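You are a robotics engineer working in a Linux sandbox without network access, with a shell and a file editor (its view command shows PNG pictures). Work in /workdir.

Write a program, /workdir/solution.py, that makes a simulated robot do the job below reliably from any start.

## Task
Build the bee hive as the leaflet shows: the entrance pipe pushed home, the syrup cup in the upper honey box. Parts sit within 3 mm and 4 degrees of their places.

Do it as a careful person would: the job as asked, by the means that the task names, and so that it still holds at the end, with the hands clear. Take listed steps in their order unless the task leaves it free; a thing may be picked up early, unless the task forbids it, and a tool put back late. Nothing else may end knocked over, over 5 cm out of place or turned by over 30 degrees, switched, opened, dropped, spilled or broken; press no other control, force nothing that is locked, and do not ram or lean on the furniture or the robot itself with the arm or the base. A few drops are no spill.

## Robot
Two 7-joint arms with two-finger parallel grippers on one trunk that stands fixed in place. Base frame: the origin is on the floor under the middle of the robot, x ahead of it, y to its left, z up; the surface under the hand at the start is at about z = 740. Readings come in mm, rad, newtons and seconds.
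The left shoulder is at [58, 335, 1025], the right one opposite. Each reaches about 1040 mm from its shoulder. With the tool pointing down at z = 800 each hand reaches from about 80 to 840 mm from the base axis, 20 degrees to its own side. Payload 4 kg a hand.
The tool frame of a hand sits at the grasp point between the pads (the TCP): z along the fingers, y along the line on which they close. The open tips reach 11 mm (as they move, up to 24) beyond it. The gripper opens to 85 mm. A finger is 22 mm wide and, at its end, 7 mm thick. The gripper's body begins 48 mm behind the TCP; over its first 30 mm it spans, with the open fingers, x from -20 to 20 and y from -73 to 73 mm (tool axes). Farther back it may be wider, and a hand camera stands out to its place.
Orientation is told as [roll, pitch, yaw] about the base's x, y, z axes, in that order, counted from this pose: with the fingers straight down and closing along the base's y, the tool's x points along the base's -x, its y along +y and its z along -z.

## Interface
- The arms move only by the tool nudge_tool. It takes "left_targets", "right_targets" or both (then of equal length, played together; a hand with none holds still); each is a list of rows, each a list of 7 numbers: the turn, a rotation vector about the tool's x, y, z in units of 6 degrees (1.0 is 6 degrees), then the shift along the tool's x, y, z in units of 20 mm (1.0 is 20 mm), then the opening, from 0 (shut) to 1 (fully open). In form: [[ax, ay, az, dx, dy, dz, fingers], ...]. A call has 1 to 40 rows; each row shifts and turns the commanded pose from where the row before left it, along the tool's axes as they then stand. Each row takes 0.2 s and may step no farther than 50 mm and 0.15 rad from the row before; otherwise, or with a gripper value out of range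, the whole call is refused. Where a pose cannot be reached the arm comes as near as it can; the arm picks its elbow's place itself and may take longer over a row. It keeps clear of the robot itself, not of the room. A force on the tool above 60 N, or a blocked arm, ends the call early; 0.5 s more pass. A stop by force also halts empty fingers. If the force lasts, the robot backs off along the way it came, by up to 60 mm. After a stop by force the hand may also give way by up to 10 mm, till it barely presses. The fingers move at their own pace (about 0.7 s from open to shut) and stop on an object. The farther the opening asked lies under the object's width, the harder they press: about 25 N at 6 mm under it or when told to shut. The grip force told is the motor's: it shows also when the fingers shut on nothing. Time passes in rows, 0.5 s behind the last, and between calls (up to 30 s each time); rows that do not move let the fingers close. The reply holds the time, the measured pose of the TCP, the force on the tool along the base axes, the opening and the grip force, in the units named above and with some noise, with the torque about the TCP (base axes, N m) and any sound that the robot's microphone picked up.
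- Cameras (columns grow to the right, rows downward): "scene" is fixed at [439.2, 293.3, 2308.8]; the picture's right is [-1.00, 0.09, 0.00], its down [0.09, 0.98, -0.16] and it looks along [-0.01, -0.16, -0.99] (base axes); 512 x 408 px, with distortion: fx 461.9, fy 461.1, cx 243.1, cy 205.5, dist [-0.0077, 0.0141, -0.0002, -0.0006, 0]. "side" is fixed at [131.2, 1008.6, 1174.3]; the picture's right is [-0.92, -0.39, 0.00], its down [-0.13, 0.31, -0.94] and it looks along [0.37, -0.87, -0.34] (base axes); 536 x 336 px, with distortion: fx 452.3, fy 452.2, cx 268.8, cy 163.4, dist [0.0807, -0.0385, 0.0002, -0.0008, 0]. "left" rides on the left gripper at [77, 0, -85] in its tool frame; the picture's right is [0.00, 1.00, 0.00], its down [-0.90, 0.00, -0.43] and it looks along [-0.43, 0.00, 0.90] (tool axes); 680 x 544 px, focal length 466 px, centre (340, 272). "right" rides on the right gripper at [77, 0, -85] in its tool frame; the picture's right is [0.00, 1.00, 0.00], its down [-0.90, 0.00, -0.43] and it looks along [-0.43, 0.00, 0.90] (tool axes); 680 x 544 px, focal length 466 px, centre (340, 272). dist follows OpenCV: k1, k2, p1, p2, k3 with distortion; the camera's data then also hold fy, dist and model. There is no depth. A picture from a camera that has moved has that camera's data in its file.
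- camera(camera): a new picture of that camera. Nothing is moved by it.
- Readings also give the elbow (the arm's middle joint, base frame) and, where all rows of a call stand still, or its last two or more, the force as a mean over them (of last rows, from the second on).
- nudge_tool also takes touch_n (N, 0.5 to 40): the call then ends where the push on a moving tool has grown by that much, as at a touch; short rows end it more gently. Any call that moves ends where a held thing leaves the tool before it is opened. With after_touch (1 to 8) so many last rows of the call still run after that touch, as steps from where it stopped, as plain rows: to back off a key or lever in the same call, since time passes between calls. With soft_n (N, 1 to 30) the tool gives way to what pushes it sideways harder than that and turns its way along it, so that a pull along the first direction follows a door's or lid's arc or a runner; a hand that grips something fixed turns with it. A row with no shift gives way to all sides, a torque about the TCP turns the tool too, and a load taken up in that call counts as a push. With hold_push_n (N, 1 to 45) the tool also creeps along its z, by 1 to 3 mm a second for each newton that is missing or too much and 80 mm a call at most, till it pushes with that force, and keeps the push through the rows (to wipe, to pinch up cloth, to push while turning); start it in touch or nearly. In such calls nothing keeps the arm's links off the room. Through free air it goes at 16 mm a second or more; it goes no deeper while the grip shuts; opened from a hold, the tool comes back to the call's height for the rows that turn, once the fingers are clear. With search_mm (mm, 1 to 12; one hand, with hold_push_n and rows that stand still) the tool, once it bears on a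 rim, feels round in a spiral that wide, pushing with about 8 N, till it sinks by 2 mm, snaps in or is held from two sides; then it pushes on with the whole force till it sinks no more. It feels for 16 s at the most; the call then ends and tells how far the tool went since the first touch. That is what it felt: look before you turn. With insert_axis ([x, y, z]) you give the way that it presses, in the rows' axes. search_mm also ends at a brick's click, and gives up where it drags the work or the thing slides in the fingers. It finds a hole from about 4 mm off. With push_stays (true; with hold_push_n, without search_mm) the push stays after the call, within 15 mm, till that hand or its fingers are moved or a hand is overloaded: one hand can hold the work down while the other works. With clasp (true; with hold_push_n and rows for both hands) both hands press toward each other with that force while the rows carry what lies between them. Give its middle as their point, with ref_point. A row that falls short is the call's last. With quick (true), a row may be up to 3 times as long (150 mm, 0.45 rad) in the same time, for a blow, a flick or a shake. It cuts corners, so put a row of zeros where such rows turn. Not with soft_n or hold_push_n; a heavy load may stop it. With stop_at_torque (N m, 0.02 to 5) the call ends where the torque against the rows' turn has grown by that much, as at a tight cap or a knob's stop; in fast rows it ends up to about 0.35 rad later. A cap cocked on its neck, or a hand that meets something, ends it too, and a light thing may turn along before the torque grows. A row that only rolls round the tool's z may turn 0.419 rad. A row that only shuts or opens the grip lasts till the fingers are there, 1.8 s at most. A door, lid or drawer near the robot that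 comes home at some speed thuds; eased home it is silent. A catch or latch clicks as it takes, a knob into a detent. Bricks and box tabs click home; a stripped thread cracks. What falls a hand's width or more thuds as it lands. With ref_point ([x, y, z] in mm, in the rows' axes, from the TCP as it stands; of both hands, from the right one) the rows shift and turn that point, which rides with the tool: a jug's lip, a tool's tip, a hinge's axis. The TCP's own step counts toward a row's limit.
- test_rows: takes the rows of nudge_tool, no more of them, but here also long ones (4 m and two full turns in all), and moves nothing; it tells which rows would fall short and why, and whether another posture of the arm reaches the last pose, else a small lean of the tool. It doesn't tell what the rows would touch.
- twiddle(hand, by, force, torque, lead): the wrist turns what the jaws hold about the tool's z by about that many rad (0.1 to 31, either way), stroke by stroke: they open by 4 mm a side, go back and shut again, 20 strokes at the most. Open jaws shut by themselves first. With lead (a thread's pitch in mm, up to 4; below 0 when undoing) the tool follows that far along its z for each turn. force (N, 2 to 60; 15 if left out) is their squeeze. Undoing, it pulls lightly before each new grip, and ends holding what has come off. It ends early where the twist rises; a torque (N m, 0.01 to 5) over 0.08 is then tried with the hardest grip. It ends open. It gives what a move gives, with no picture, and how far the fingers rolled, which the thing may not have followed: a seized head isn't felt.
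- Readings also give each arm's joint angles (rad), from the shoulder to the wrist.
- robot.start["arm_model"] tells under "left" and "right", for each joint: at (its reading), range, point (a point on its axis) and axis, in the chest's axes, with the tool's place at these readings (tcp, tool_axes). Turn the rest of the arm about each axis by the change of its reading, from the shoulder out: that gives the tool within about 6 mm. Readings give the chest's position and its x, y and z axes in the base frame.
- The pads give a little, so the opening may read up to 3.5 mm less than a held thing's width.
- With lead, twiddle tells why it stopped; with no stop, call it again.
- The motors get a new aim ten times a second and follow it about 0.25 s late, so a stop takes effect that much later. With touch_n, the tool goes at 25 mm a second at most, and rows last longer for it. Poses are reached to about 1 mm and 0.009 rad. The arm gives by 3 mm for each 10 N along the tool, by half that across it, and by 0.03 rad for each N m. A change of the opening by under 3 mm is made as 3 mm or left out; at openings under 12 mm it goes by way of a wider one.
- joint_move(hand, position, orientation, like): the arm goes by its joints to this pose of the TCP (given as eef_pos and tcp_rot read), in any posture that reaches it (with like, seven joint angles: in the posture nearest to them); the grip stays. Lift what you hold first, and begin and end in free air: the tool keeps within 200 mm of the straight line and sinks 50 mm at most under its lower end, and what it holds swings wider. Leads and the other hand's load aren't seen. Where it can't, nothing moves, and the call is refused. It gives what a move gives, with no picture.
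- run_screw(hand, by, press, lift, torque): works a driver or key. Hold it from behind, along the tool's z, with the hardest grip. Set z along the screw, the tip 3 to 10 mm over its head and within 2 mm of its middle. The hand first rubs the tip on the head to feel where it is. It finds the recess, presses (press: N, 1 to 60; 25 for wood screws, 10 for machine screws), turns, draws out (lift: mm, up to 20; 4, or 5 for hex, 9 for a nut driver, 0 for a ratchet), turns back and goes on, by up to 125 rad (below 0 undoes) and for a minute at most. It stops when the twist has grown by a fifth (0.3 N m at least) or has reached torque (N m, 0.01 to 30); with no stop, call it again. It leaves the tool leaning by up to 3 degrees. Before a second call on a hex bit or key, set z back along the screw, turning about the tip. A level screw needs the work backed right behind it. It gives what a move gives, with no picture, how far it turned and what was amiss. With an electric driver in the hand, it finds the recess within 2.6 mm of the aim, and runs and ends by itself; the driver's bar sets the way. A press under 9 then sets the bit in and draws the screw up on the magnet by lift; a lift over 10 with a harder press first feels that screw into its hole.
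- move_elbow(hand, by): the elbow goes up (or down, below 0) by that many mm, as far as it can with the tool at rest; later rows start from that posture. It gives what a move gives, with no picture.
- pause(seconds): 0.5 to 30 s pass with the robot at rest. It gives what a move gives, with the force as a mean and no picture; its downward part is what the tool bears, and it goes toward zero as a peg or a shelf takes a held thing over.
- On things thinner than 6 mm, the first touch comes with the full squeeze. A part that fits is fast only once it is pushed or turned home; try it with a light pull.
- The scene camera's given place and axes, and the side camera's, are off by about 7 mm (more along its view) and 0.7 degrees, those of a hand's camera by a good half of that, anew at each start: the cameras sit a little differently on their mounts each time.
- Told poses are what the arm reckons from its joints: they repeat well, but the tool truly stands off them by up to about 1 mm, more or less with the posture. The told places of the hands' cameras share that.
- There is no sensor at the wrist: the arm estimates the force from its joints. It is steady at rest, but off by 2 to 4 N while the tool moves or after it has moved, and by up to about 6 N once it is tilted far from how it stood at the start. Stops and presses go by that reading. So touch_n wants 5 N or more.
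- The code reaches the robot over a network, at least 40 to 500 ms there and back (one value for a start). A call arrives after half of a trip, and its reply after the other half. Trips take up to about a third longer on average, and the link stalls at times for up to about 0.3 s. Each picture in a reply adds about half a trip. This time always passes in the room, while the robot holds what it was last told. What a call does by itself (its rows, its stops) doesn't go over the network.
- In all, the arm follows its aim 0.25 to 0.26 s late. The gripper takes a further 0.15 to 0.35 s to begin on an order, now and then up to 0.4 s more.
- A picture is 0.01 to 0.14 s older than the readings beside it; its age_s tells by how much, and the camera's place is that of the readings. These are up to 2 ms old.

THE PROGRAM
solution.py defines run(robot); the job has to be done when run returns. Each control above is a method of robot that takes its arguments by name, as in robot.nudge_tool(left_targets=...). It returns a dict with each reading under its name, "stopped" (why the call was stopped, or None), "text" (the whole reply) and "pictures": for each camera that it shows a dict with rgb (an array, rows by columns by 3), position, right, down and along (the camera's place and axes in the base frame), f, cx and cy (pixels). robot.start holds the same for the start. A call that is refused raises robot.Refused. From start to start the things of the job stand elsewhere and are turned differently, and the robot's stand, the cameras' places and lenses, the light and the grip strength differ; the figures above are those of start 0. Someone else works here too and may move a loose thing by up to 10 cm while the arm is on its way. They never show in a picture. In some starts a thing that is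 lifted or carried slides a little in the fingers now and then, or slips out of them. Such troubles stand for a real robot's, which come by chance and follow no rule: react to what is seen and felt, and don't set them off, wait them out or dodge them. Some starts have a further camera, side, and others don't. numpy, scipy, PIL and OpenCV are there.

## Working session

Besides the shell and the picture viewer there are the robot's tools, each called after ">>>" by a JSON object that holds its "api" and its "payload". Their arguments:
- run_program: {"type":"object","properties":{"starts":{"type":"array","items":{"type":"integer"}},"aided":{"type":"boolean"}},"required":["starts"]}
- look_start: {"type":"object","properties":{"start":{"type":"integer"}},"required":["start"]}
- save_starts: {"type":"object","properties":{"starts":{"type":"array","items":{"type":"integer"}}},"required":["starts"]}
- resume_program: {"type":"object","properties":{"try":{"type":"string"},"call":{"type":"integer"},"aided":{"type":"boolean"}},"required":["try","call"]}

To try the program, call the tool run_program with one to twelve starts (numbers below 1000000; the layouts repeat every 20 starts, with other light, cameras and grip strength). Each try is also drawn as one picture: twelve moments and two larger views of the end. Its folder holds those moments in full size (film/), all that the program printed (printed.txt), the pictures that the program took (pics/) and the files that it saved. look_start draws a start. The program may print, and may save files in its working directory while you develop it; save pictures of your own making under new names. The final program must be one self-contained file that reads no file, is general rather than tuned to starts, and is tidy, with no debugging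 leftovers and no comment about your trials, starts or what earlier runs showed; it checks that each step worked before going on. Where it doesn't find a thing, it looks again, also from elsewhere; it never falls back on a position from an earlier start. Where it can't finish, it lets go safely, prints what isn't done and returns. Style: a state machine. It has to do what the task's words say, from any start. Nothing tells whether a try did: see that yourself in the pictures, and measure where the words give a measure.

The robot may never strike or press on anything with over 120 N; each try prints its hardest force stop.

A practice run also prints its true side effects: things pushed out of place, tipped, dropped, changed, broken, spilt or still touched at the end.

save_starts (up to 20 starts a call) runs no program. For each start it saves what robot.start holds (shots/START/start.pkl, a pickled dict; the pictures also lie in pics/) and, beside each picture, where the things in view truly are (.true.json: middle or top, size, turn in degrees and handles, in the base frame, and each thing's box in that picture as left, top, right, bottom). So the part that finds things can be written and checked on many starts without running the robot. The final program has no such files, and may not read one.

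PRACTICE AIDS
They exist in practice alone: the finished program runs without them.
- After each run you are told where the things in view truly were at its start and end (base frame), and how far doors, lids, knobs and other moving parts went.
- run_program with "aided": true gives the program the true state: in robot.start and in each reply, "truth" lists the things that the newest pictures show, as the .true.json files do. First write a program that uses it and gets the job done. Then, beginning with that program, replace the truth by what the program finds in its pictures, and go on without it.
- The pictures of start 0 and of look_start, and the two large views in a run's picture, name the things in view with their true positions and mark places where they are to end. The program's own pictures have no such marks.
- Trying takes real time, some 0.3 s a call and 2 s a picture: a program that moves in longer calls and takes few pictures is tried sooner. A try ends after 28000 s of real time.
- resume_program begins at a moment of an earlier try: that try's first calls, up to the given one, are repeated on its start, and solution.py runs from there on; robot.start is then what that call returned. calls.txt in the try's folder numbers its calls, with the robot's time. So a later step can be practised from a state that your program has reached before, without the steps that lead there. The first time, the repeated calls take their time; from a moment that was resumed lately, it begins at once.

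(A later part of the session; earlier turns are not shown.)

```bash
cd /workdir; ls . runs runs/*; python3 -c "
import pickle
for i in range(20):
    d=pickle.load(open(f'shots/{i}/start.pkl','rb'))
    print(i,[k for k in d if isinstance(d[k],dict)],d['left_eef_pos'],d['right_eef_pos'],d['chest position'],d['left_joint angles'],d['right_joint angles'])
"
```

```text
.:
pics
runs
shots
start0

runs:
002_start4

runs/002_start4:
pics
0 ['pictures', 'arm_model'] [414.7, 197.9, 1081.9] [433.5, -153.2, 1061.9] [-0.0, -0.2, 1024.8] [-0.457, 0.323, -1.101, 1.541, 0.286, 1.456, 2.487] [-0.054, 0.323, -0.686, 1.496, 0.206, 1.395, 2.499]
1 ['pictures', 'arm_model'] [496.2, 221.7, 1018.1] [418.8, -190.3, 1078.8] [0.0, 0.0, 1024.9] [-0.295, 0.487, -0.84, 1.484, 0.367, 1.333, 2.569] [-0.407, 0.335, -1.07, 1.531, 0.295, 1.45, 2.464]
2 ['pictures', 'arm_model'] [494.7, 224.8, 984.5] [413.1, -202.3, 1090.1] [0.1, 0.1, 1024.9] [-0.229, 0.476, -0.703, 1.566, 0.323, 1.218, 2.611] [-0.506, 0.332, -1.168, 1.525, 0.305, 1.484, 2.473]
3 ['pictures', 'arm_model'] [452.3, 303.1, 1033.5] [521.3, -151.3, 1024.6] [0.2, 0.1, 1024.8] [1.0, 0.431, 1.351, 1.677, -0.426, 1.379, -2.726] [0.009, 0.536, -0.616, 1.307, 0.304, 1.391, 2.529]
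4 ['pictures', 'arm_model'] [505.4, 370.7, 987.0] [449.7, -97.4, 1078.0] [-0.0, -0.0, 1024.7] [0.546, 0.503, 0.988, 1.602, -0.435, 1.276, -2.625] [0.265, 0.375, -0.412, 1.323, 0.147, 1.473, 2.477]
5 ['pictures', 'arm_model'] [555.1, 321.7, 998.8] [444.0, -119.4, 1085.3] [-0.1, 0.1, 1024.7] [-0.593, 0.787, -1.246, 1.354, 0.738, 1.501, 2.546] [0.176, 0.34, -0.475, 1.358, 0.154, 1.478, 2.499]
6 ['pictures', 'arm_model'] [505.2, 200.1, 1000.8] [423.8, -178.2, 1086.8] [0.1, 0.0, 1024.8] [-0.168, 0.503, -0.71, 1.473, 0.333, 1.29, 2.567] [-0.272, 0.307, -0.909, 1.485, 0.244, 1.464, 2.499]
7 ['pictures', 'arm_model'] [450.5, 304.2, 1084.0] [374.3, -37.3, 1079.9] [0.1, -0.1, 1024.9] [-0.81, 0.66, -1.618, 1.494, 0.663, 1.66, 2.389] [0.658, 0.288, -0.12, 1.41, 0.033, 1.445, 2.363]
8 ['pictures', 'arm_model'] [441.5, 126.2, 1071.3] [478.0, -259.1, 1028.5] [-0.1, 0.0, 1024.8] [0.037, 0.365, -0.66, 1.41, 0.22, 1.443, 2.449] [-0.62, 0.663, -1.393, 1.538, 0.653, 1.485, 2.349]
9 ['pictures', 'arm_model'] [492.9, 229.8, 1057.6] [511.7, -183.6, 1033.9] [0.1, 0.2, 1024.8] [-0.326, 0.452, -0.869, 1.405, 0.342, 1.44, 2.606] [-0.133, 0.51, -0.738, 1.358, 0.34, 1.401, 2.543]
10 ['pictures', 'arm_model'] [439.7, 134.7, 1079.3] [506.1, -200.1, 1026.1] [0.1, -0.2, 1024.8] [0.08, 0.326, -0.557, 1.41, 0.169, 1.452, 2.508] [-0.312, 0.585, -1.028, 1.41, 0.499, 1.421, 2.426]
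11 ['pictures', 'arm_model'] [519.5, 160.1, 1001.6] [462.0, -286.6, 1050.6] [-0.1, -0.0, 1024.8] [-0.066, 0.564, -0.71, 1.379, 0.367, 1.333, 2.489] [-0.735, 0.611, -1.44, 1.545, 0.606, 1.517, 2.428]
12 ['pictures', 'arm_model'] [470.4, 273.2, 1057.0] [530.3, -119.4, 986.9] [0.0, 0.2, 1024.8] [2.4, -0.805, 1.408, 1.552, 0.803, 1.702, 2.213] [0.096, 0.602, -0.574, 1.314, 0.325, 1.316, 2.471]
13 ['pictures', 'arm_model'] [491.0, 233.5, 1032.8] [467.9, -277.2, 1013.9] [-0.1, 0.2, 1024.7] [-0.513, 0.668, -1.337, 1.47, 0.651, 1.506, 2.328] [-0.696, 0.686, -1.443, 1.613, 0.684, 1.457, 2.339]
14 ['pictures', 'arm_model'] [476.0, 261.9, 1031.8] [524.8, -140.8, 1017.1] [0.0, 0.0, 1024.9] [-0.155, 0.321, -0.431, 1.553, 0.136, 1.297, 2.848] [-0.005, 0.578, -0.696, 1.297, 0.365, 1.395, 2.47]
15 ['pictures', 'arm_model'] [506.1, 198.6, 1050.5] [438.2, -139.8, 1084.7] [0.0, -0.1, 1024.9] [-0.274, 0.539, -0.96, 1.349, 0.436, 1.47, 2.484] [0.012, 0.33, -0.646, 1.403, 0.197, 1.471, 2.491]
16 ['pictures', 'arm_model'] [511.6, 182.9, 1034.0] [429.9, -162.6, 1083.1] [0.0, -0.0, 1025.0] [-0.164, 0.527, -0.805, 1.356, 0.375, 1.412, 2.512] [-0.087, 0.298, -0.698, 1.459, 0.192, 1.456, 2.527]
17 ['pictures', 'arm_model'] [477.0, 259.6, 1066.1] [428.9, -165.2, 1067.0] [-0.1, 0.1, 1024.7] [-0.552, 0.489, -1.15, 1.45, 0.447, 1.485, 2.555] [-0.166, 0.323, -0.805, 1.51, 0.234, 1.41, 2.489]
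18 ['pictures', 'arm_model'] [444.1, 120.0, 1040.0] [498.9, -214.7, 1050.3] [0.0, -0.0, 1024.9] [0.063, 0.389, -0.639, 1.475, 0.234, 1.354, 2.426] [-0.365, 0.55, -1.061, 1.388, 0.476, 1.475, 2.468]
19 ['pictures', 'arm_model'] [412.5, 203.6, 1086.3] [524.6, -141.6, 1025.8] [0.0, 0.3, 1024.8] [-0.14, 0.194, -0.59, 1.548, 0.108, 1.433, 2.683] [0.014, 0.56, -0.656, 1.278, 0.335, 1.41, 2.496]
```

View /workdir/runs/002_start4/pics/000_scene.png

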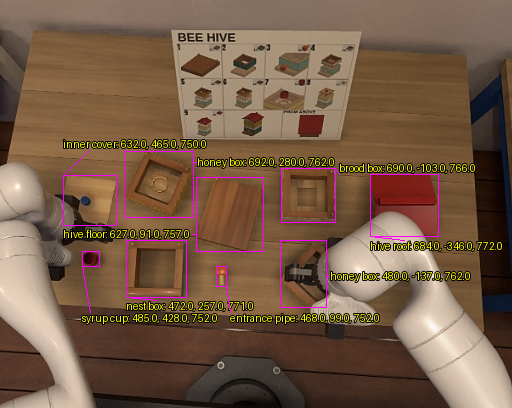

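```bash
mkdir -p /workdir/dev; cd /workdir; cat > dev/lib0.py <<'EOF'
import numpy as np, cv2, pickle, json, time
from scipy.spatial.transform import Rotation as Rot
R0 = np.diag([-1.0, 1.0, -1.0])
def rpy2R(rpy): return Rot.from_euler('xyz', rpy).as_matrix() @ R0
def R2rpy(R): return Rot.from_matrix(R @ R0).as_euler('xyz')
def Rz(a): return Rot.from_euler('z', a).as_matrix()
def Ry(a): return Rot.from_euler('y', a).as_matrix()
def Rx(a): return Rot.from_euler('x', a).as_matrix()
D = np.pi/180
class Bot:
    def __init__(s, robot):
        s.r = robot; s.last = robot.start; s.grip = {'left':1.0,'right':1.0}; s.n=0
    def pose(s, h):
        return np.array(s.last[h+'_eef_pos'],float), rpy2R(s.last[h+'_tcp_rot'])
    def rows(s, h, p, R, step=40, astep=0.13, grip=None, frm=None):
        p0, Ra = frm or s.pose(h)
        g = s.grip[h] if grip is None else grip
        rv = Rot.from_matrix(Ra.T @ R).as_rotvec()
        n = int(max(1, np.ceil(np.linalg.norm(np.array(p)-p0)/step), np.ceil(np.linalg.norm(rv)/astep)))
        out=[]; Rc=Ra
        for i in range(n):
            d = Rc.T @ ((np.array(p)-p0)/n)
            out.append([*(rv/n/(6*D)), *(d/20), g])
            Rc = Rc @ Rot.from_rotvec(rv/n).as_matrix()
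        return [[float(x) for x in r] for r in out]
    def go(s, h, p, R, grip=None, step=40, **kw):
        if grip is not None: s.grip[h]=grip
        rows = s.rows(h,p,R,step=step)
        for i in range(0,len(rows),40):
            s.last = s.r.nudge_tool(**{h+'_targets': rows[i:i+40]}, **kw)
            if s.last['stopped']: break
        q,Rq = s.pose(h)
        print('go',h,np.round(p,1),'err',np.round(q-p,1),np.round(Rot.from_matrix(Rq@R.T).as_rotvec()/D,2),'stop',s.last['stopped'],'t',s.last['t'],'pics',list(s.last.get('pictures',{})), 'q',s.last[h+'_joint angles'])
        return s.last
    def pic(s, cam, name=None):
        r = s.r.camera(camera=cam)
        p = r['pictures'][cam]
        s.n+=1
        pickle.dump({'pic':p,'truth':r.get('truth'),'read':{k:v for k,v in s.last.items() if k not in('pictures',)}}, open(f'p{s.n:03d}_{name or cam}.pkl','wb'))
        return p
CAM_T = np.array([77,0,-85.]); CAM_A = np.array([-0.4317,0,0.902])
def look_pose(target, dist, yaw, tilt, off=0.0):
    # camera axis tilted by `tilt` from straight down, toward heading yaw; off: the target lies that much above the picture's middle
    R = Rz(yaw) @ Ry(-(tilt+off-25.58*D)) @ R0
    a = Rz(yaw) @ np.array([np.sin(tilt),0,-np.cos(tilt)])
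    c = np.array(target,float) - dist*a
    return c - R @ CAM_T, R
EOF
cat dev/lib0.py > solution.py; cat >> solution.py <<'EOF'
def run(robot):
    b = Bot(robot)
    print(robot.start.keys()); print(robot.start.get('truth'))
    T = robot.start['truth']
    # leaflet
    for h,ys in (('left',(110,10)),('right',(-100,))):
        home=b.pose(h)
        for y in ys:
            for x,z in ((840,925),(770,825)):
                p,R = look_pose([x,y,z],215,0,55*D,off=8*D)
                r=b.go(h,p,R); b.pic(h,'leaf')
        print(r['text'])
        b.go(h,*home)
    p,R = look_pose([804,7,873],400,0,55*D,off=8*D)
    b.go('left',p,R); b.pic('left','leafall')
EOF
```

```text
(no output)
```

>>> {"api": "run_program", "payload": {"starts": [2], "aided": true}}

```text
start 2: the program ran to its end; ended at 20 s after 16 calls; force stops 0; side effects: none; picture: runs/003_start2/film.png
truly, at the start (base frame, mm): hive floor middle [431.0, -11.0, 757.0], turned -81.0 degrees; nest box middle [401.0, 165.0, 771.0], turned -173.0 degrees; brood box middle [556.0, -206.0, 766.0], turned -14.0 degrees; honey box middle [389.0, -228.0, 762.0], turned -84.0 degrees; honey box middle [579.0, 221.0, 762.0], turned -170.0 degrees; syrup cup middle [283.0, 194.0, 752.0], turned 29.0 degrees; inner cover middle [539.0, 396.0, 750.0], turned -153.0 degrees; hive roof middle [547.0, -446.0, 772.0], turned 90.0 degrees; entrance pipe middle [373.0, -372.0, 752.0], turned 72.0 degrees; hive leaflet middle [804.0, 7.0, 873.0], turned -92.0 degrees
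truly, at the end (base frame, mm): hive floor middle [431.0, -11.0, 757.0], turned -81.0 degrees; nest box middle [401.0, 165.0, 771.0], turned -173.0 degrees; brood box middle [556.0, -206.0, 766.0], turned -14.0 degrees; honey box middle [389.0, -228.0, 762.0], turned -84.0 degrees; honey box middle [579.0, 221.0, 762.0], turned -170.0 degrees; syrup cup middle [283.0, 194.0, 752.0], turned 29.0 degrees; inner cover middle [539.0, 396.0, 750.0], turned -153.0 degrees; hive roof middle [547.0, -446.0, 772.0], turned 90.0 degrees; entrance pipe middle [373.0, -372.0, 752.0], turned 72.0 degrees; hive leaflet middle [804.0, 7.0, 873.0], turned -92.0 degrees
 err [ 0.5  0.3 -2.1] [0.05 0.41 0.03] stop None t 5.5 pics [] q [0.38, 0.86, -0.433, 0.862, 0.806, 1.011, 2.272]
go left [706.7  10.  927.6] err [-0.2  0.3 -0.1] [-0.05 -0.11  0.08] stop None t 7.3 pics [] q [0.449, 0.777, -0.295, 1.34, 0.963, 0.696, 1.876]
t: 7.3
left_eef_pos: [706.5, 10.3, 927.5]
left_tcp_rot: [-0.001, -0.655, 0.002]
left_force: [-0.9, 1.7, 0.0]
left_moment: [-0.19, -0.03, 0.01]
left_finger_gap: 85.1
left_grasp_force: 0.0
left_joint angles: [0.449, 0.777, -0.295, 1.34, 0.963, 0.696, 1.876]
left_elbow: [327.1, 208.1, 1326.0]
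right_eef_pos: [413.1, -202.3, 1090.0]
right_tcp_rot: [0.002, 0.0, -0.002]
right_force: [0.3, -0.3, -0.9]
right_moment: [0.13, 0.03, -0.03]
right_finger_gap: 85.1
right_grasp_force: 0.1
right_joint angles: [-0.506, 0.332, -1.168, 1.525, 0.305, 1.484, 2.473]
right_elbow: [171.0, -402.1, 1424.2]
left joints allow a turn about the tool's z of: [1.222, -6.283]
chest position: [0.1, 0.1, 1024.9]
chest axes: [[1.0, 0.0, 0.0], [0.0, 1.0, 0.0], [0.0, 0.0, 1.0]]
go left [494.7 224.8 984.5] err [0.3 0.2 0.2] [-0.17 -0.23 -0.29] stop None t 9.9 pics [] q [-0.237, 0.476, -0.712, 1.567, 0.325, 1.215, 2.616]
go right [ 776.7 -100.  1027.6] err [ 0.2 -0.2 -0.2] [-0.23  0.24 -0.17] stop None t 12.5 pics [] q [0.08, 0.817, -0.759, 1.079, 1.051, 0.986, 2.206]
go right [ 706.7 -100.   927.6] err [-0.1 -0.3 -0.3] [ 0.23 -0.17  0.17] stop None t 14.1 pics [] q [0.105, 0.75, -0.611, 1.527, 1.257, 0.702, 1.77]
t: 14.1
left_eef_pos: [495.3, 224.7, 984.5]
left_tcp_rot: [-0.001, -0.002, -0.005]
left_force: [0.2, -1.4, 1.0]
left_moment: [0.06, -0.07, -0.11]
left_finger_gap: 85.1
left_grasp_force: 0.2
left_joint angles: [-0.236, 0.478, -0.712, 1.566, 0.325, 1.216, 2.615]
left_elbow: [243.1, 381.0, 1400.0]
right_eef_pos: [706.6, -100.3, 927.3]
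right_tcp_rot: [0.005, -0.656, 0.0]
right_force: [1.2, -0.3, -0.3]
right_moment: [0.02, 0.16, -0.03]
right_finger_gap: 85.1
right_grasp_force: 0.1
right_joint angles: [0.105, 0.75, -0.611, 1.527, 1.257, 0.702, 1.77]
right_elbow: [342.9, -307.1, 1335.1]
right joints allow a turn about the tool's z of: [6.283, -1.222]
chest position: [0.1, 0.1, 1024.9]
chest axes: [[1.0, 0.0, 0.0], [0.0, 1.0, 0.0], [0.0, 0.0, 1.0]]
go right [ 413.1 -202.2 1090.1] err [-0.2  0.8  0.3] [ 0.17 -0.46  0.  ] stop None t 16.8 pics [] q [-0.515, 0.325, -1.173, 1.532, 0.302, 1.473, 2.473]
go left [ 589.1    7.  1081.7] err [ 1.6  1.3 -0.5] [0.14 0.24 0.22] stop None t 19.5 pics [] q [0.41, 0.468, -0.539, 1.412, 0.866, 1.018, 1.927]
```

```bash
cd /workdir; ls runs/003_start2 runs/003_start2/*/; head -c 2500 runs/003_start2/printed.txt; cat runs/003_start2/calls.txt | cut -c1-200
```

```text
runs/003_start2:
calls.txt
film
film.png
p001_leaf.pkl
p002_leaf.pkl
p003_leaf.pkl
p004_leaf.pkl
p005_leaf.pkl
p006_leaf.pkl
p007_leafall.pkl
pics
printed.txt
solution.py

runs/003_start2/film/:
00_0s.png
01_0s.png
02_5s.png
03_5s.png
04_5s.png
05_12s.png
06_12s.png
07_20s.png
08_20s.png
09_20s.png
10_20s.png
11_20s.png

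runs/003_start2/pics/:
000_left.json
000_left.png
000_right.json
000_right.png
000_scene.json
000_scene.png
000_side.json
000_side.png
002_left.json
002_left.png
004_left.json
004_left.png
007_left.json
007_left.png
009_left.json
009_left.png
013_right.json
013_right.png
015_right.json
015_right.png
019_left.json
019_left.png
dict_keys(['stopped', 'text', 't', 'left_eef_pos', 'left_tcp_rot', 'left_force', 'left_moment', 'left_finger_gap', 'left_grasp_force', 'left_joint angles', 'left_elbow', 'right_eef_pos', 'right_tcp_rot', 'right_force', 'right_moment', 'right_finger_gap', 'right_grasp_force', 'right_joint angles', 'right_elbow', 'chest position', 'chest axes', 'truth', 'pictures', 'arm_model'])
[{'name': 'hive floor', 'centre': [431.0, -11.0, 757.0], 'size': [130.0, 165.0, 35.0], 'yaw': -81.0, 'tilt': 0, 'foot_top_z': [740.0, 775.0]}, {'name': 'nest box', 'centre': [401.0, 165.0, 771.0], 'size': [130.0, 130.0, 63.0], 'yaw': -173.0, 'tilt': 0, 'foot_top_z': [740.0, 803.0]}, {'name': 'brood box', 'centre': [556.0, -206.0, 766.0], 'size': [130.0, 130.0, 53.0], 'yaw': -14.0, 'tilt': 0, 'foot_top_z': [740.0, 793.0]}, {'name': 'honey box', 'centre': [389.0, -228.0, 762.0], 'size': [130.0, 130.0, 45.0], 'yaw': -84.0, 'tilt': 0, 'foot_top_z': [740.0, 785.0]}, {'name': 'honey box', 'centre': [579.0, 221.0, 762.0], 'size': [130.0, 130.0, 45.0], 'yaw': -170.0, 'tilt': 0, 'foot_top_z': [740.0, 785.0]}, {'name': 'syrup cup', 'centre': [283.0, 194.0, 752.0], 'size': [34.0, 34.0, 24.0], 'yaw': 29.0, 'tilt': 0, 'foot_top_z': [740.0, 764.0]}, {'name': 'inner cover', 'centre': [539.0, 396.0, 750.0], 'size': [130.0, 130.0, 20.0], 'yaw': -153.0, 'tilt': 0, 'foot_top_z': [740.0, 760.0]}, {'name': 'hive roof', 'centre': [547.0, -446.0, 772.0], 'size': [160.0, 156.0, 64.0], 'yaw': 90.0, 'tilt':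 0, 'foot_top_z': [740.0, 804.0]}, {'name': 'entrance pipe', 'centre': [373.0, -372.0, 752.0], 'size': [24.0, 47.0, 24.0], 'yaw': 72.0, 'tilt': 0, 'foot_top_z': [740.0, 764.0]}, {'name': 'hive leaflet', 'centre': [804.0, 7.0, 873.0], 'size': [420.0, 193.0, 265.0], 'yaw': -92.0, 'tilt': 0, 'foot_top_z': [740.0, 1005.0]}]
go left [ 776.7  110.  1027.6] err [ 0.1 -1.1  0.5] [-0.18  0.01  0.15] stop None t 2.2 pics [] q [0.173, 0.738, -0.468, 1.108, 0.787, 0.855, 2.318]
go left [706.7 110.  927.6] err [0.1 0.7 1.1] [ 0.23 -0.28 -0.05] stop None t 3.8 pics [] q [0.278, 0.672, -0.278, 1.546, 0.997, 0.531, 1.916]
go left [ 776.7   10.  1027.6] err [ 0.5  0.3 -2.1] [0.05 0.41 0.03] stop None t 5.5 pics [] q [0.38, 0.86, -0.433, 0.862, 0.806, 1.011, 2.272]
go left [706.7  10.  927.6] err [-0.2  0.3 -0.1] [-0.05 -0.11  0.08] stop None t 7.3 pics [] q [0.449, 0.777, -0.295, 1.34, 0.963, 0.696, 1.876]
t: 7.3
left_eef_pos: [706.5, 10.3, 927.5]
left_tcp_rot: [-0.001, -0.655, 0.002]
left_force: [-0.9, 1.7, 0.0]
left_momen1 2.2 s nudge_tool
2 2.3 s camera
3 3.8 s nudge_tool
4 4.0 s camera
5 5.5 s nudge_tool
6 5.6 s camera
7 7.3 s nudge_tool
8 7.4 s camera
9 9.9 s nudge_tool
10 12.5 s nudge_tool
11 12.6 s camera
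12 14.1 s nudge_tool
13 14.3 s camera
14 16.8 s nudge_tool
15 19.5 s nudge_tool
16 19.7 s camera
```

```bash
cd /workdir; python3 -c "
import cv2,numpy as np
f=lambda n:cv2.imread('runs/003_start2/pics/'+n+'.png')[::-1,::-1]
cv2.imwrite('/tmp/a.png',np.vstack([np.hstack([f('002_left'),f('007_left'),f('013_right')]),np.hstack([f('004_left'),f('009_left'),f('015_right')])]))
cv2.imwrite('/tmp/b.png',cv2.resize(f('019_left'),None,fx=2.2,fy=2.2,interpolation=cv2.INTER_CUBIC))
"
```

```text
(no output)
```

View /tmp/a.png

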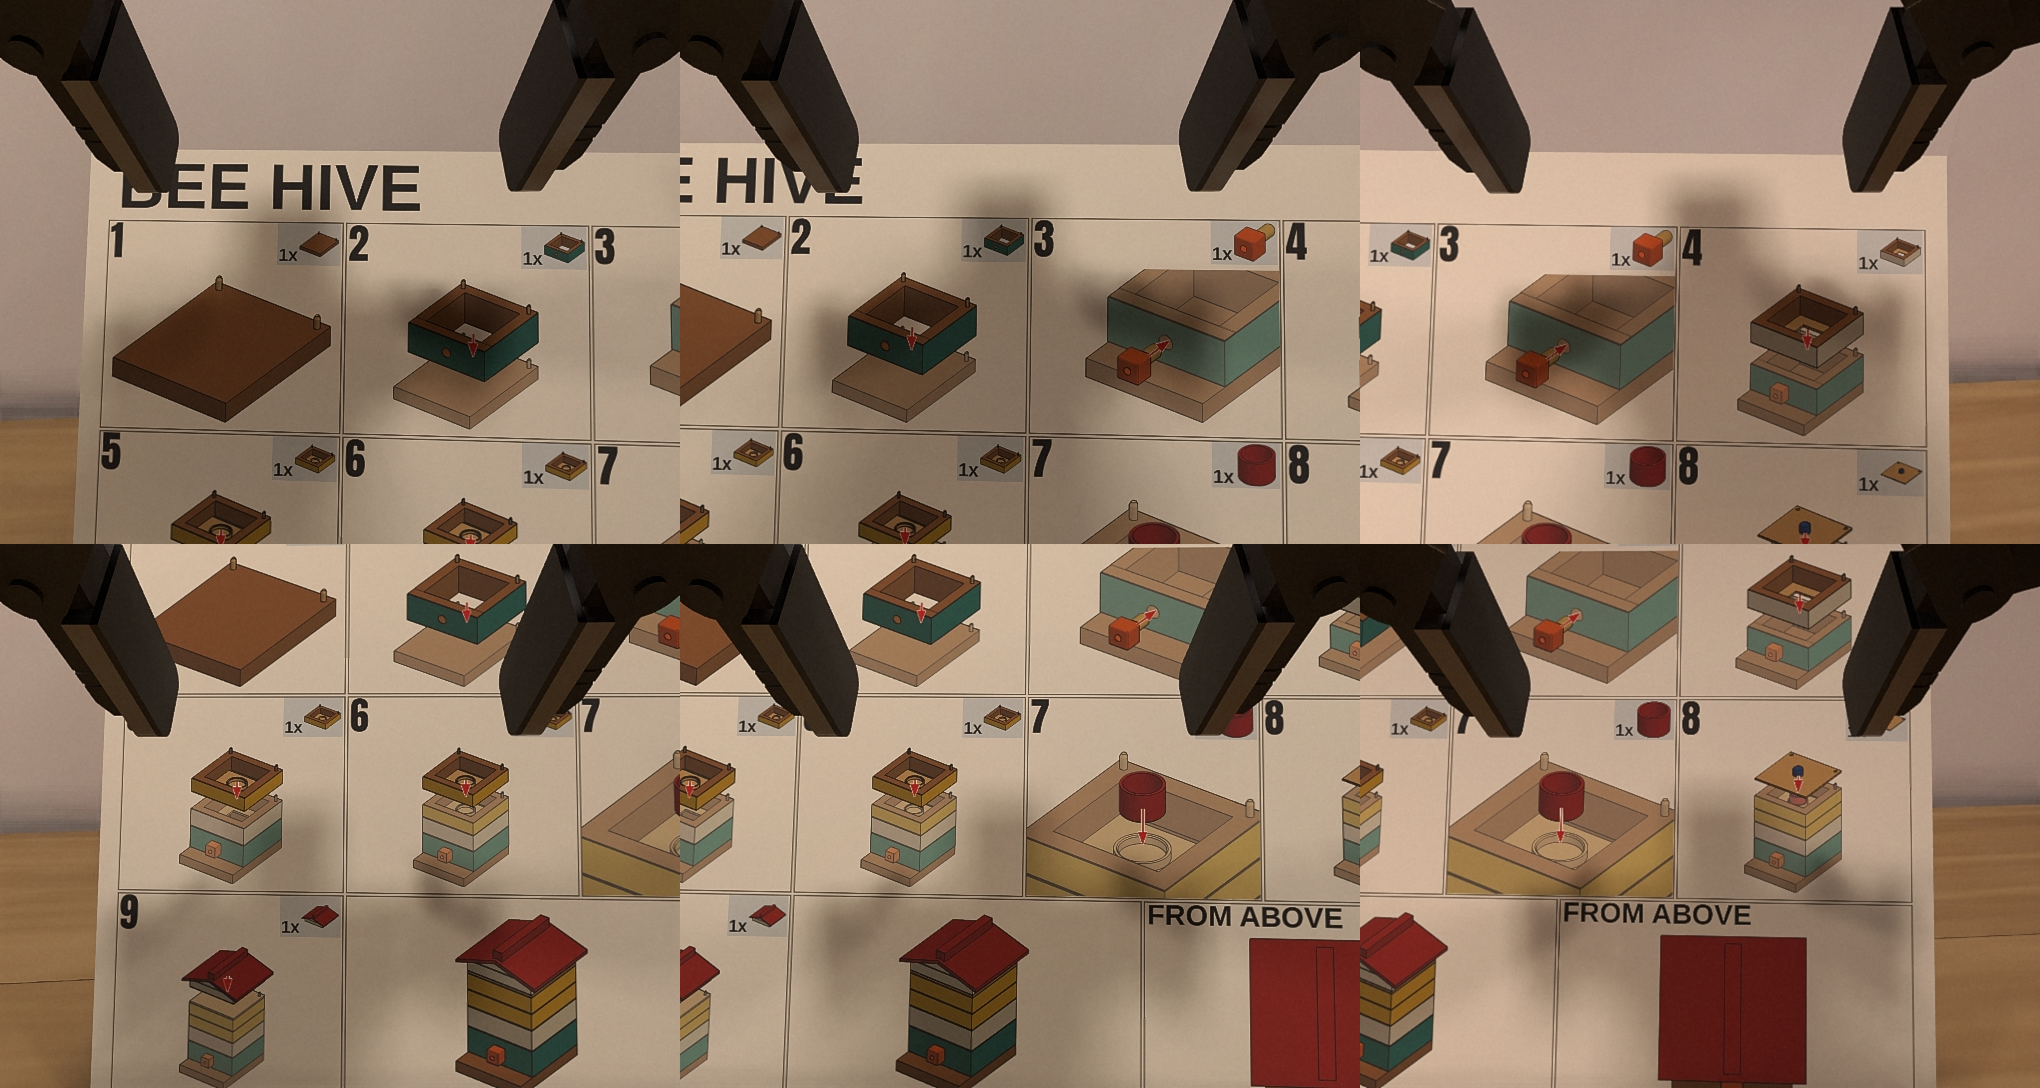

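View /tmp/b.png

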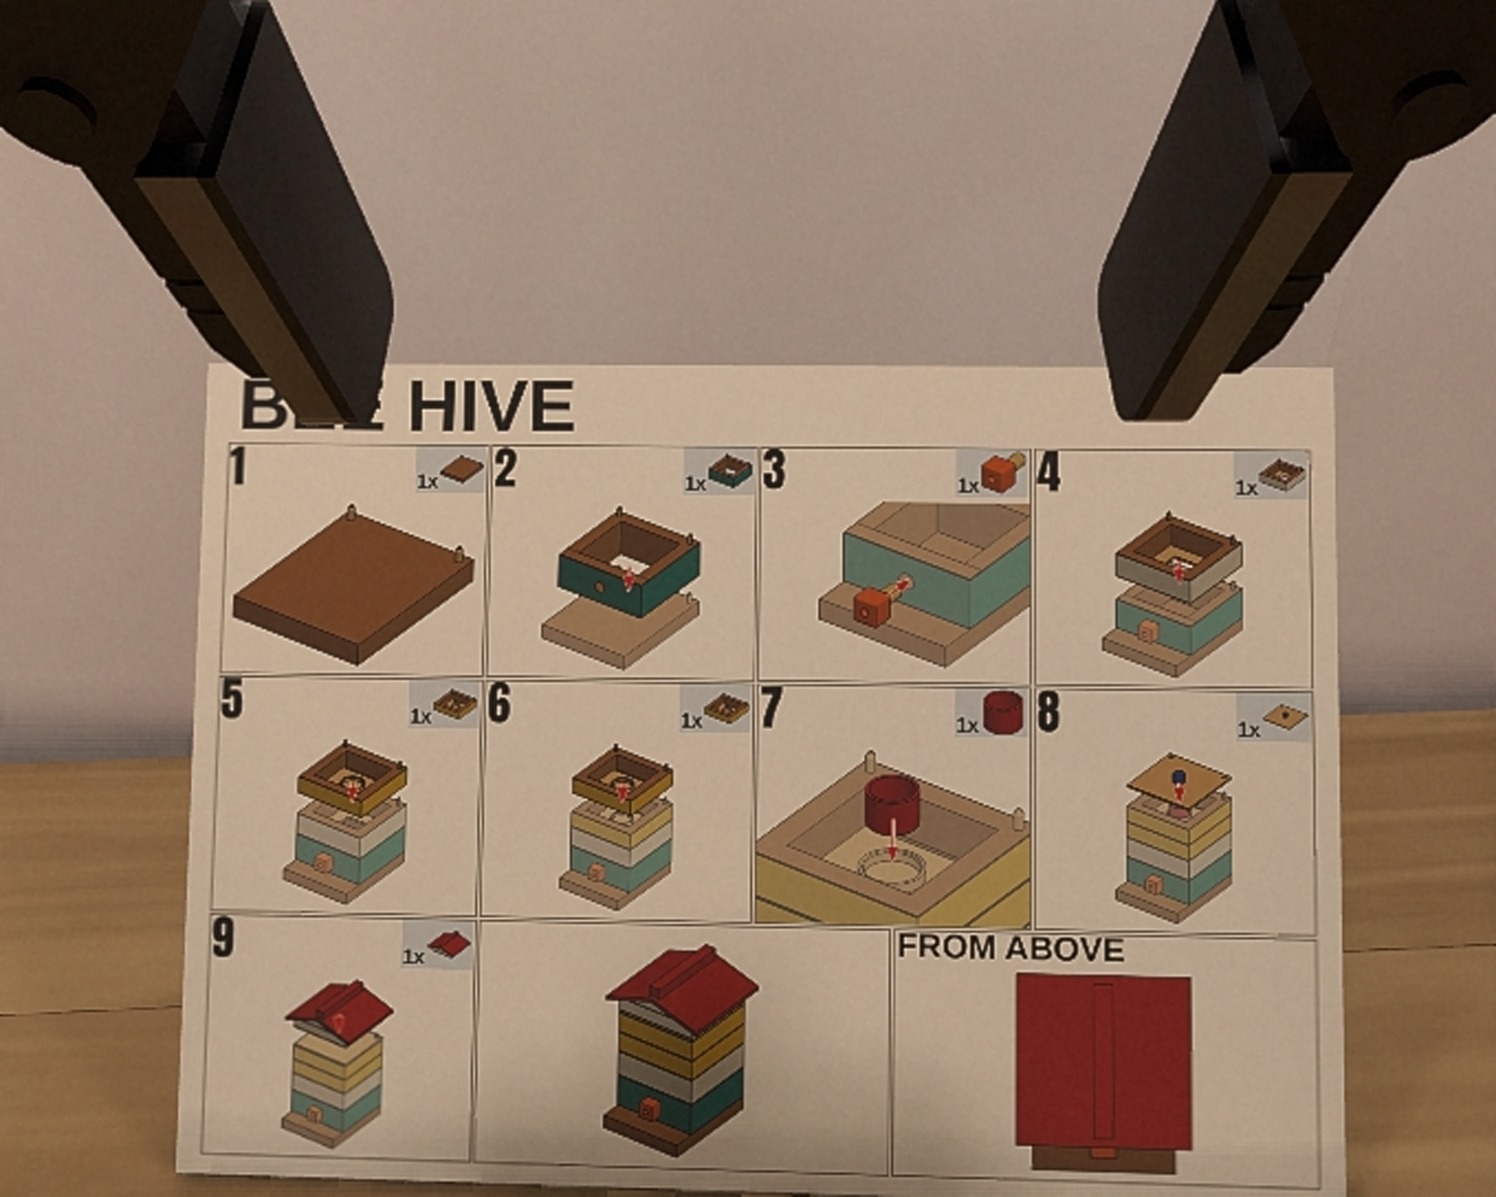

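```bash
cd /workdir; cat dev/lib0.py > solution.py; cat >> solution.py <<'EOF'
def run(robot):
    b = Bot(robot)
    T = robot.start['truth']
    b.go('right',[350,-450,1080],R0)
    for h,idx,sg in (('left',(0,1,4,5,6),1),('right',(2,3,7,8),-1)):
        for yaw,tilt in ((0,25),(90*sg,35),(170*sg,30)):
            for i in idx:
                t=T[i]
                c=np.array(t['centre'],float); c[2]=t['foot_top_z'][1]-10
                small = i in (5,8)
                p,R = look_pose(c,200 if small else 250,yaw*D,tilt*D,off=8*D)
                q,_=b.pose(h)
                if i==idx[0]:
                    b.go(h,[q[0],q[1],1000],_)
                    b.go(h,[p[0],p[1],1000],R)
                r=b.go(h,p,R); b.pic(h,f'{i}_{yaw}')
        q,_=b.pose(h)
        b.go(h,[q[0],q[1],1000],_)
        b.go(h,[350,sg*450,1080],R0)
EOF
```

```text
(no output)
```

>>> {"api": "run_program", "payload": {"starts": [2], "aided": true}}

```text
start 2: the program ran to its end; ended at 110 s after 71 calls; force stops 0; side effects: none; picture: runs/004_start2/film.png
truly, at the start (base frame, mm): hive floor middle [431.0, -11.0, 757.0], turned -81.0 degrees; nest box middle [401.0, 165.0, 771.0], turned -173.0 degrees; brood box middle [556.0, -206.0, 766.0], turned -14.0 degrees; honey box middle [389.0, -228.0, 762.0], turned -84.0 degrees; honey box middle [579.0, 221.0, 762.0], turned -170.0 degrees; syrup cup middle [283.0, 194.0, 752.0], turned 29.0 degrees; inner cover middle [539.0, 396.0, 750.0], turned -153.0 degrees; hive roof middle [547.0, -446.0, 772.0], turned 90.0 degrees; entrance pipe middle [373.0, -372.0, 752.0], turned 72.0 degrees; hive leaflet middle [804.0, 7.0, 873.0], turned -92.0 degrees
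truly, at the end (base frame, mm): hive floor middle [431.0, -11.0, 757.0], turned -81.0 degrees; nest box middle [373.0, 237.0, 771.0], turned -172.0 degrees; brood box middle [556.0, -206.0, 766.0], turned -14.0 degrees; honey box middle [389.0, -228.0, 762.0], turned -84.0 degrees; honey box middle [579.0, 221.0, 762.0], turned -170.0 degrees; syrup cup middle [283.0, 194.0, 752.0], turned 29.0 degrees; inner cover middle [539.0, 396.0, 750.0], turned -153.0 degrees; hive roof middle [547.0, -446.0, 772.0], turned 90.0 degrees; entrance pipe middle [373.0, -372.0, 752.0], turned 72.0 degrees
] stop None t 69.4 pics [] q [-0.709, 0.475, -1.41, 2.142, 0.702, 0.929, 2.051]
go right [ 528.7 -446.   946.2] err [ 0.9  1.7 -0.7] [-0.    0.14  0.23] stop None t 72.4 pics [] q [-0.983, 0.799, -1.306, 1.641, 0.85, 1.216, 2.677]
go right [ 375.8 -372.   860.9] err [ 0.5 -0.6  0.1] [-0.11  0.14  0.1 ] stop None t 75.0 pics [] q [-1.068, 0.642, -1.304, 2.278, 0.981, 0.792, 2.251]
go right [ 376.3 -372.6 1000. ] err [-0.8  0.   0.8] [ 0.06 -0.23  0.12] stop None t 76.6 pics [] q [-1.401, 0.543, -1.775, 2.007, 0.628, 1.192, 2.55]
go right [ 556.  -161.5 1000. ] err [ 1.2 -1.4 -1.1] [-0.05  0.27 -0.38] stop None t 80.1 pics [] q [0.157, 0.75, -0.696, 1.107, 0.67, 1.651, 0.784]
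go right [ 556.  -161.5  929.7] err [ 0.  -0.2 -0.6] [-0.17 -0.    0.27] stop None t 81.1 pics [] q [0.14, 0.806, -0.696, 1.253, 0.714, 1.487, 0.698]
go right [ 389.  -183.5  921.7] err [-0.4  0.   0.7] [-0.06 -0.27 -0.1 ] stop None t 82.9 pics [] q [0.079, 0.518, -0.791, 1.834, 0.6, 1.241, 0.436]
go right [ 547.  -401.5  940.7] err [ 0.2  1.1 -2. ] [ 0.12  0.11 -0.16] stop None t 85.9 pics [] q [-0.375, 0.639, -0.695, 1.529, 0.724, 1.271, 1.056]
go right [ 373.  -356.2  859.8] err [ 0.  -0.6  0.6] [ 0.12  0.11 -0.22] stop None t 88.5 pics [] q [-0.333, 0.463, -0.703, 2.182, 0.785, 0.881, 0.639]
go right [ 373.  -356.8 1000. ] err [-0.3  0.4 -0.1] [ 0.11 -0.22  0.13] stop None t 90.1 pics [] q [-0.529, 0.171, -0.834, 1.939, 0.443, 1.215, 1.082]
go right [ 587.  -200.5 1000. ] err [-0.  -0.5 -1.3] [-0.16  0.28  0.31] stop None t 93.1 pics [] q [0.066, 0.824, -0.449, 0.848, 0.276, 1.742, -0.22]
go right [ 587.  -200.5  933.1] err [-0.4  0.6  0. ] [ 0.02 -0.1  -0.23] stop None t 94.3 pics [] q [0.049, 0.852, -0.435, 1.007, 0.278, 1.553, -0.246]
go right [ 420.  -222.5  925.1] err [-0.1 -0.8 -0.2] [-0.06 -0.29 -0.2 ] stop None t 96.2 pics [] q [-0.084, 0.501, -0.517, 1.714, 0.206, 1.201, -0.328]
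go right [ 578.  -440.5  944.1] err [ 1.3  1.5 -0.3] [-0.05  0.3  -0.11] stop None t 99.2 pics [] q [-0.349, 0.801, -0.407, 1.063, 0.332, 1.548, 0.154]
go right [ 379.4 -370.9  860.8] err [-0.5 -2.4 -0.7] [-0.05  0.29  0.4 ] stop None t 101.9 pics [] q [-0.417, 0.506, -0.457, 1.976, 0.311, 0.953, -0.045]
go right [ 378.9 -373.3 1000. ] err [-0.4  0.1  0.4] [ 0.04 -0.23 -0.  ] stop None t 103.6 pics [] q [-0.476, 0.279, -0.501, 1.749, 0.171, 1.367, 0.106]
go right [ 350 -450 1080] err [ 0.1 -0.2 -0.2] [ 0.17 -0.29 -0.11] stop None t 109.8 pics [] q [-1.412, 0.787, -2.002, 1.719, 0.716, 1.754, 2.566]
```

```bash
cd /workdir; cat > dev/mont.py <<'EOF'
import sys,pickle,cv2,numpy as np
def load(f):
    if f.endswith('.pkl'): return pickle.load(open(f,'rb'))['pic']['rgb'][:,:,::-1].copy()
    return cv2.imread(f)
def mont(ims,cols,out):
    h=max(i.shape[0] for i in ims); w=max(i.shape[1] for i in ims)
    ims=[cv2.copyMakeBorder(i,0,h-i.shape[0],0,w-i.shape[1],0) for i in ims]
    while len(ims)%cols: ims.append(ims[0]*0)
    cv2.imwrite(out,np.vstack([np.hstack(ims[r:r+cols]) for r in range(0,len(ims),cols)]))
if __name__=='__main__':
    out,cols=sys.argv[1],int(sys.argv[2]); ims=[]
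    for f in sys.argv[3:]:
        im=load(f); im=np.clip(im*1.3,0,255).astype(np.uint8); cv2.putText(im,f.split('/')[-1][:-4],(5,18),0,0.6,(0,255,0),1); ims.append(im)
    mont(ims,cols,out)
EOF
R=runs/004_start2; python3 dev/mont.py /tmp/a.png 3 $R/p*_0_*.pkl $R/p*_1_*.pkl $R/p*_4_*.pkl; python3 dev/mont.py /tmp/b.png 3 $R/p*_5_*.pkl $R/p*_6_*.pkl $R/p*_8_*.pkl;  python3 dev/mont.py /tmp/c.png 3 $R/p*_2_*.pkl $R/p*_7_*.pkl
```

```text
(no output)
```

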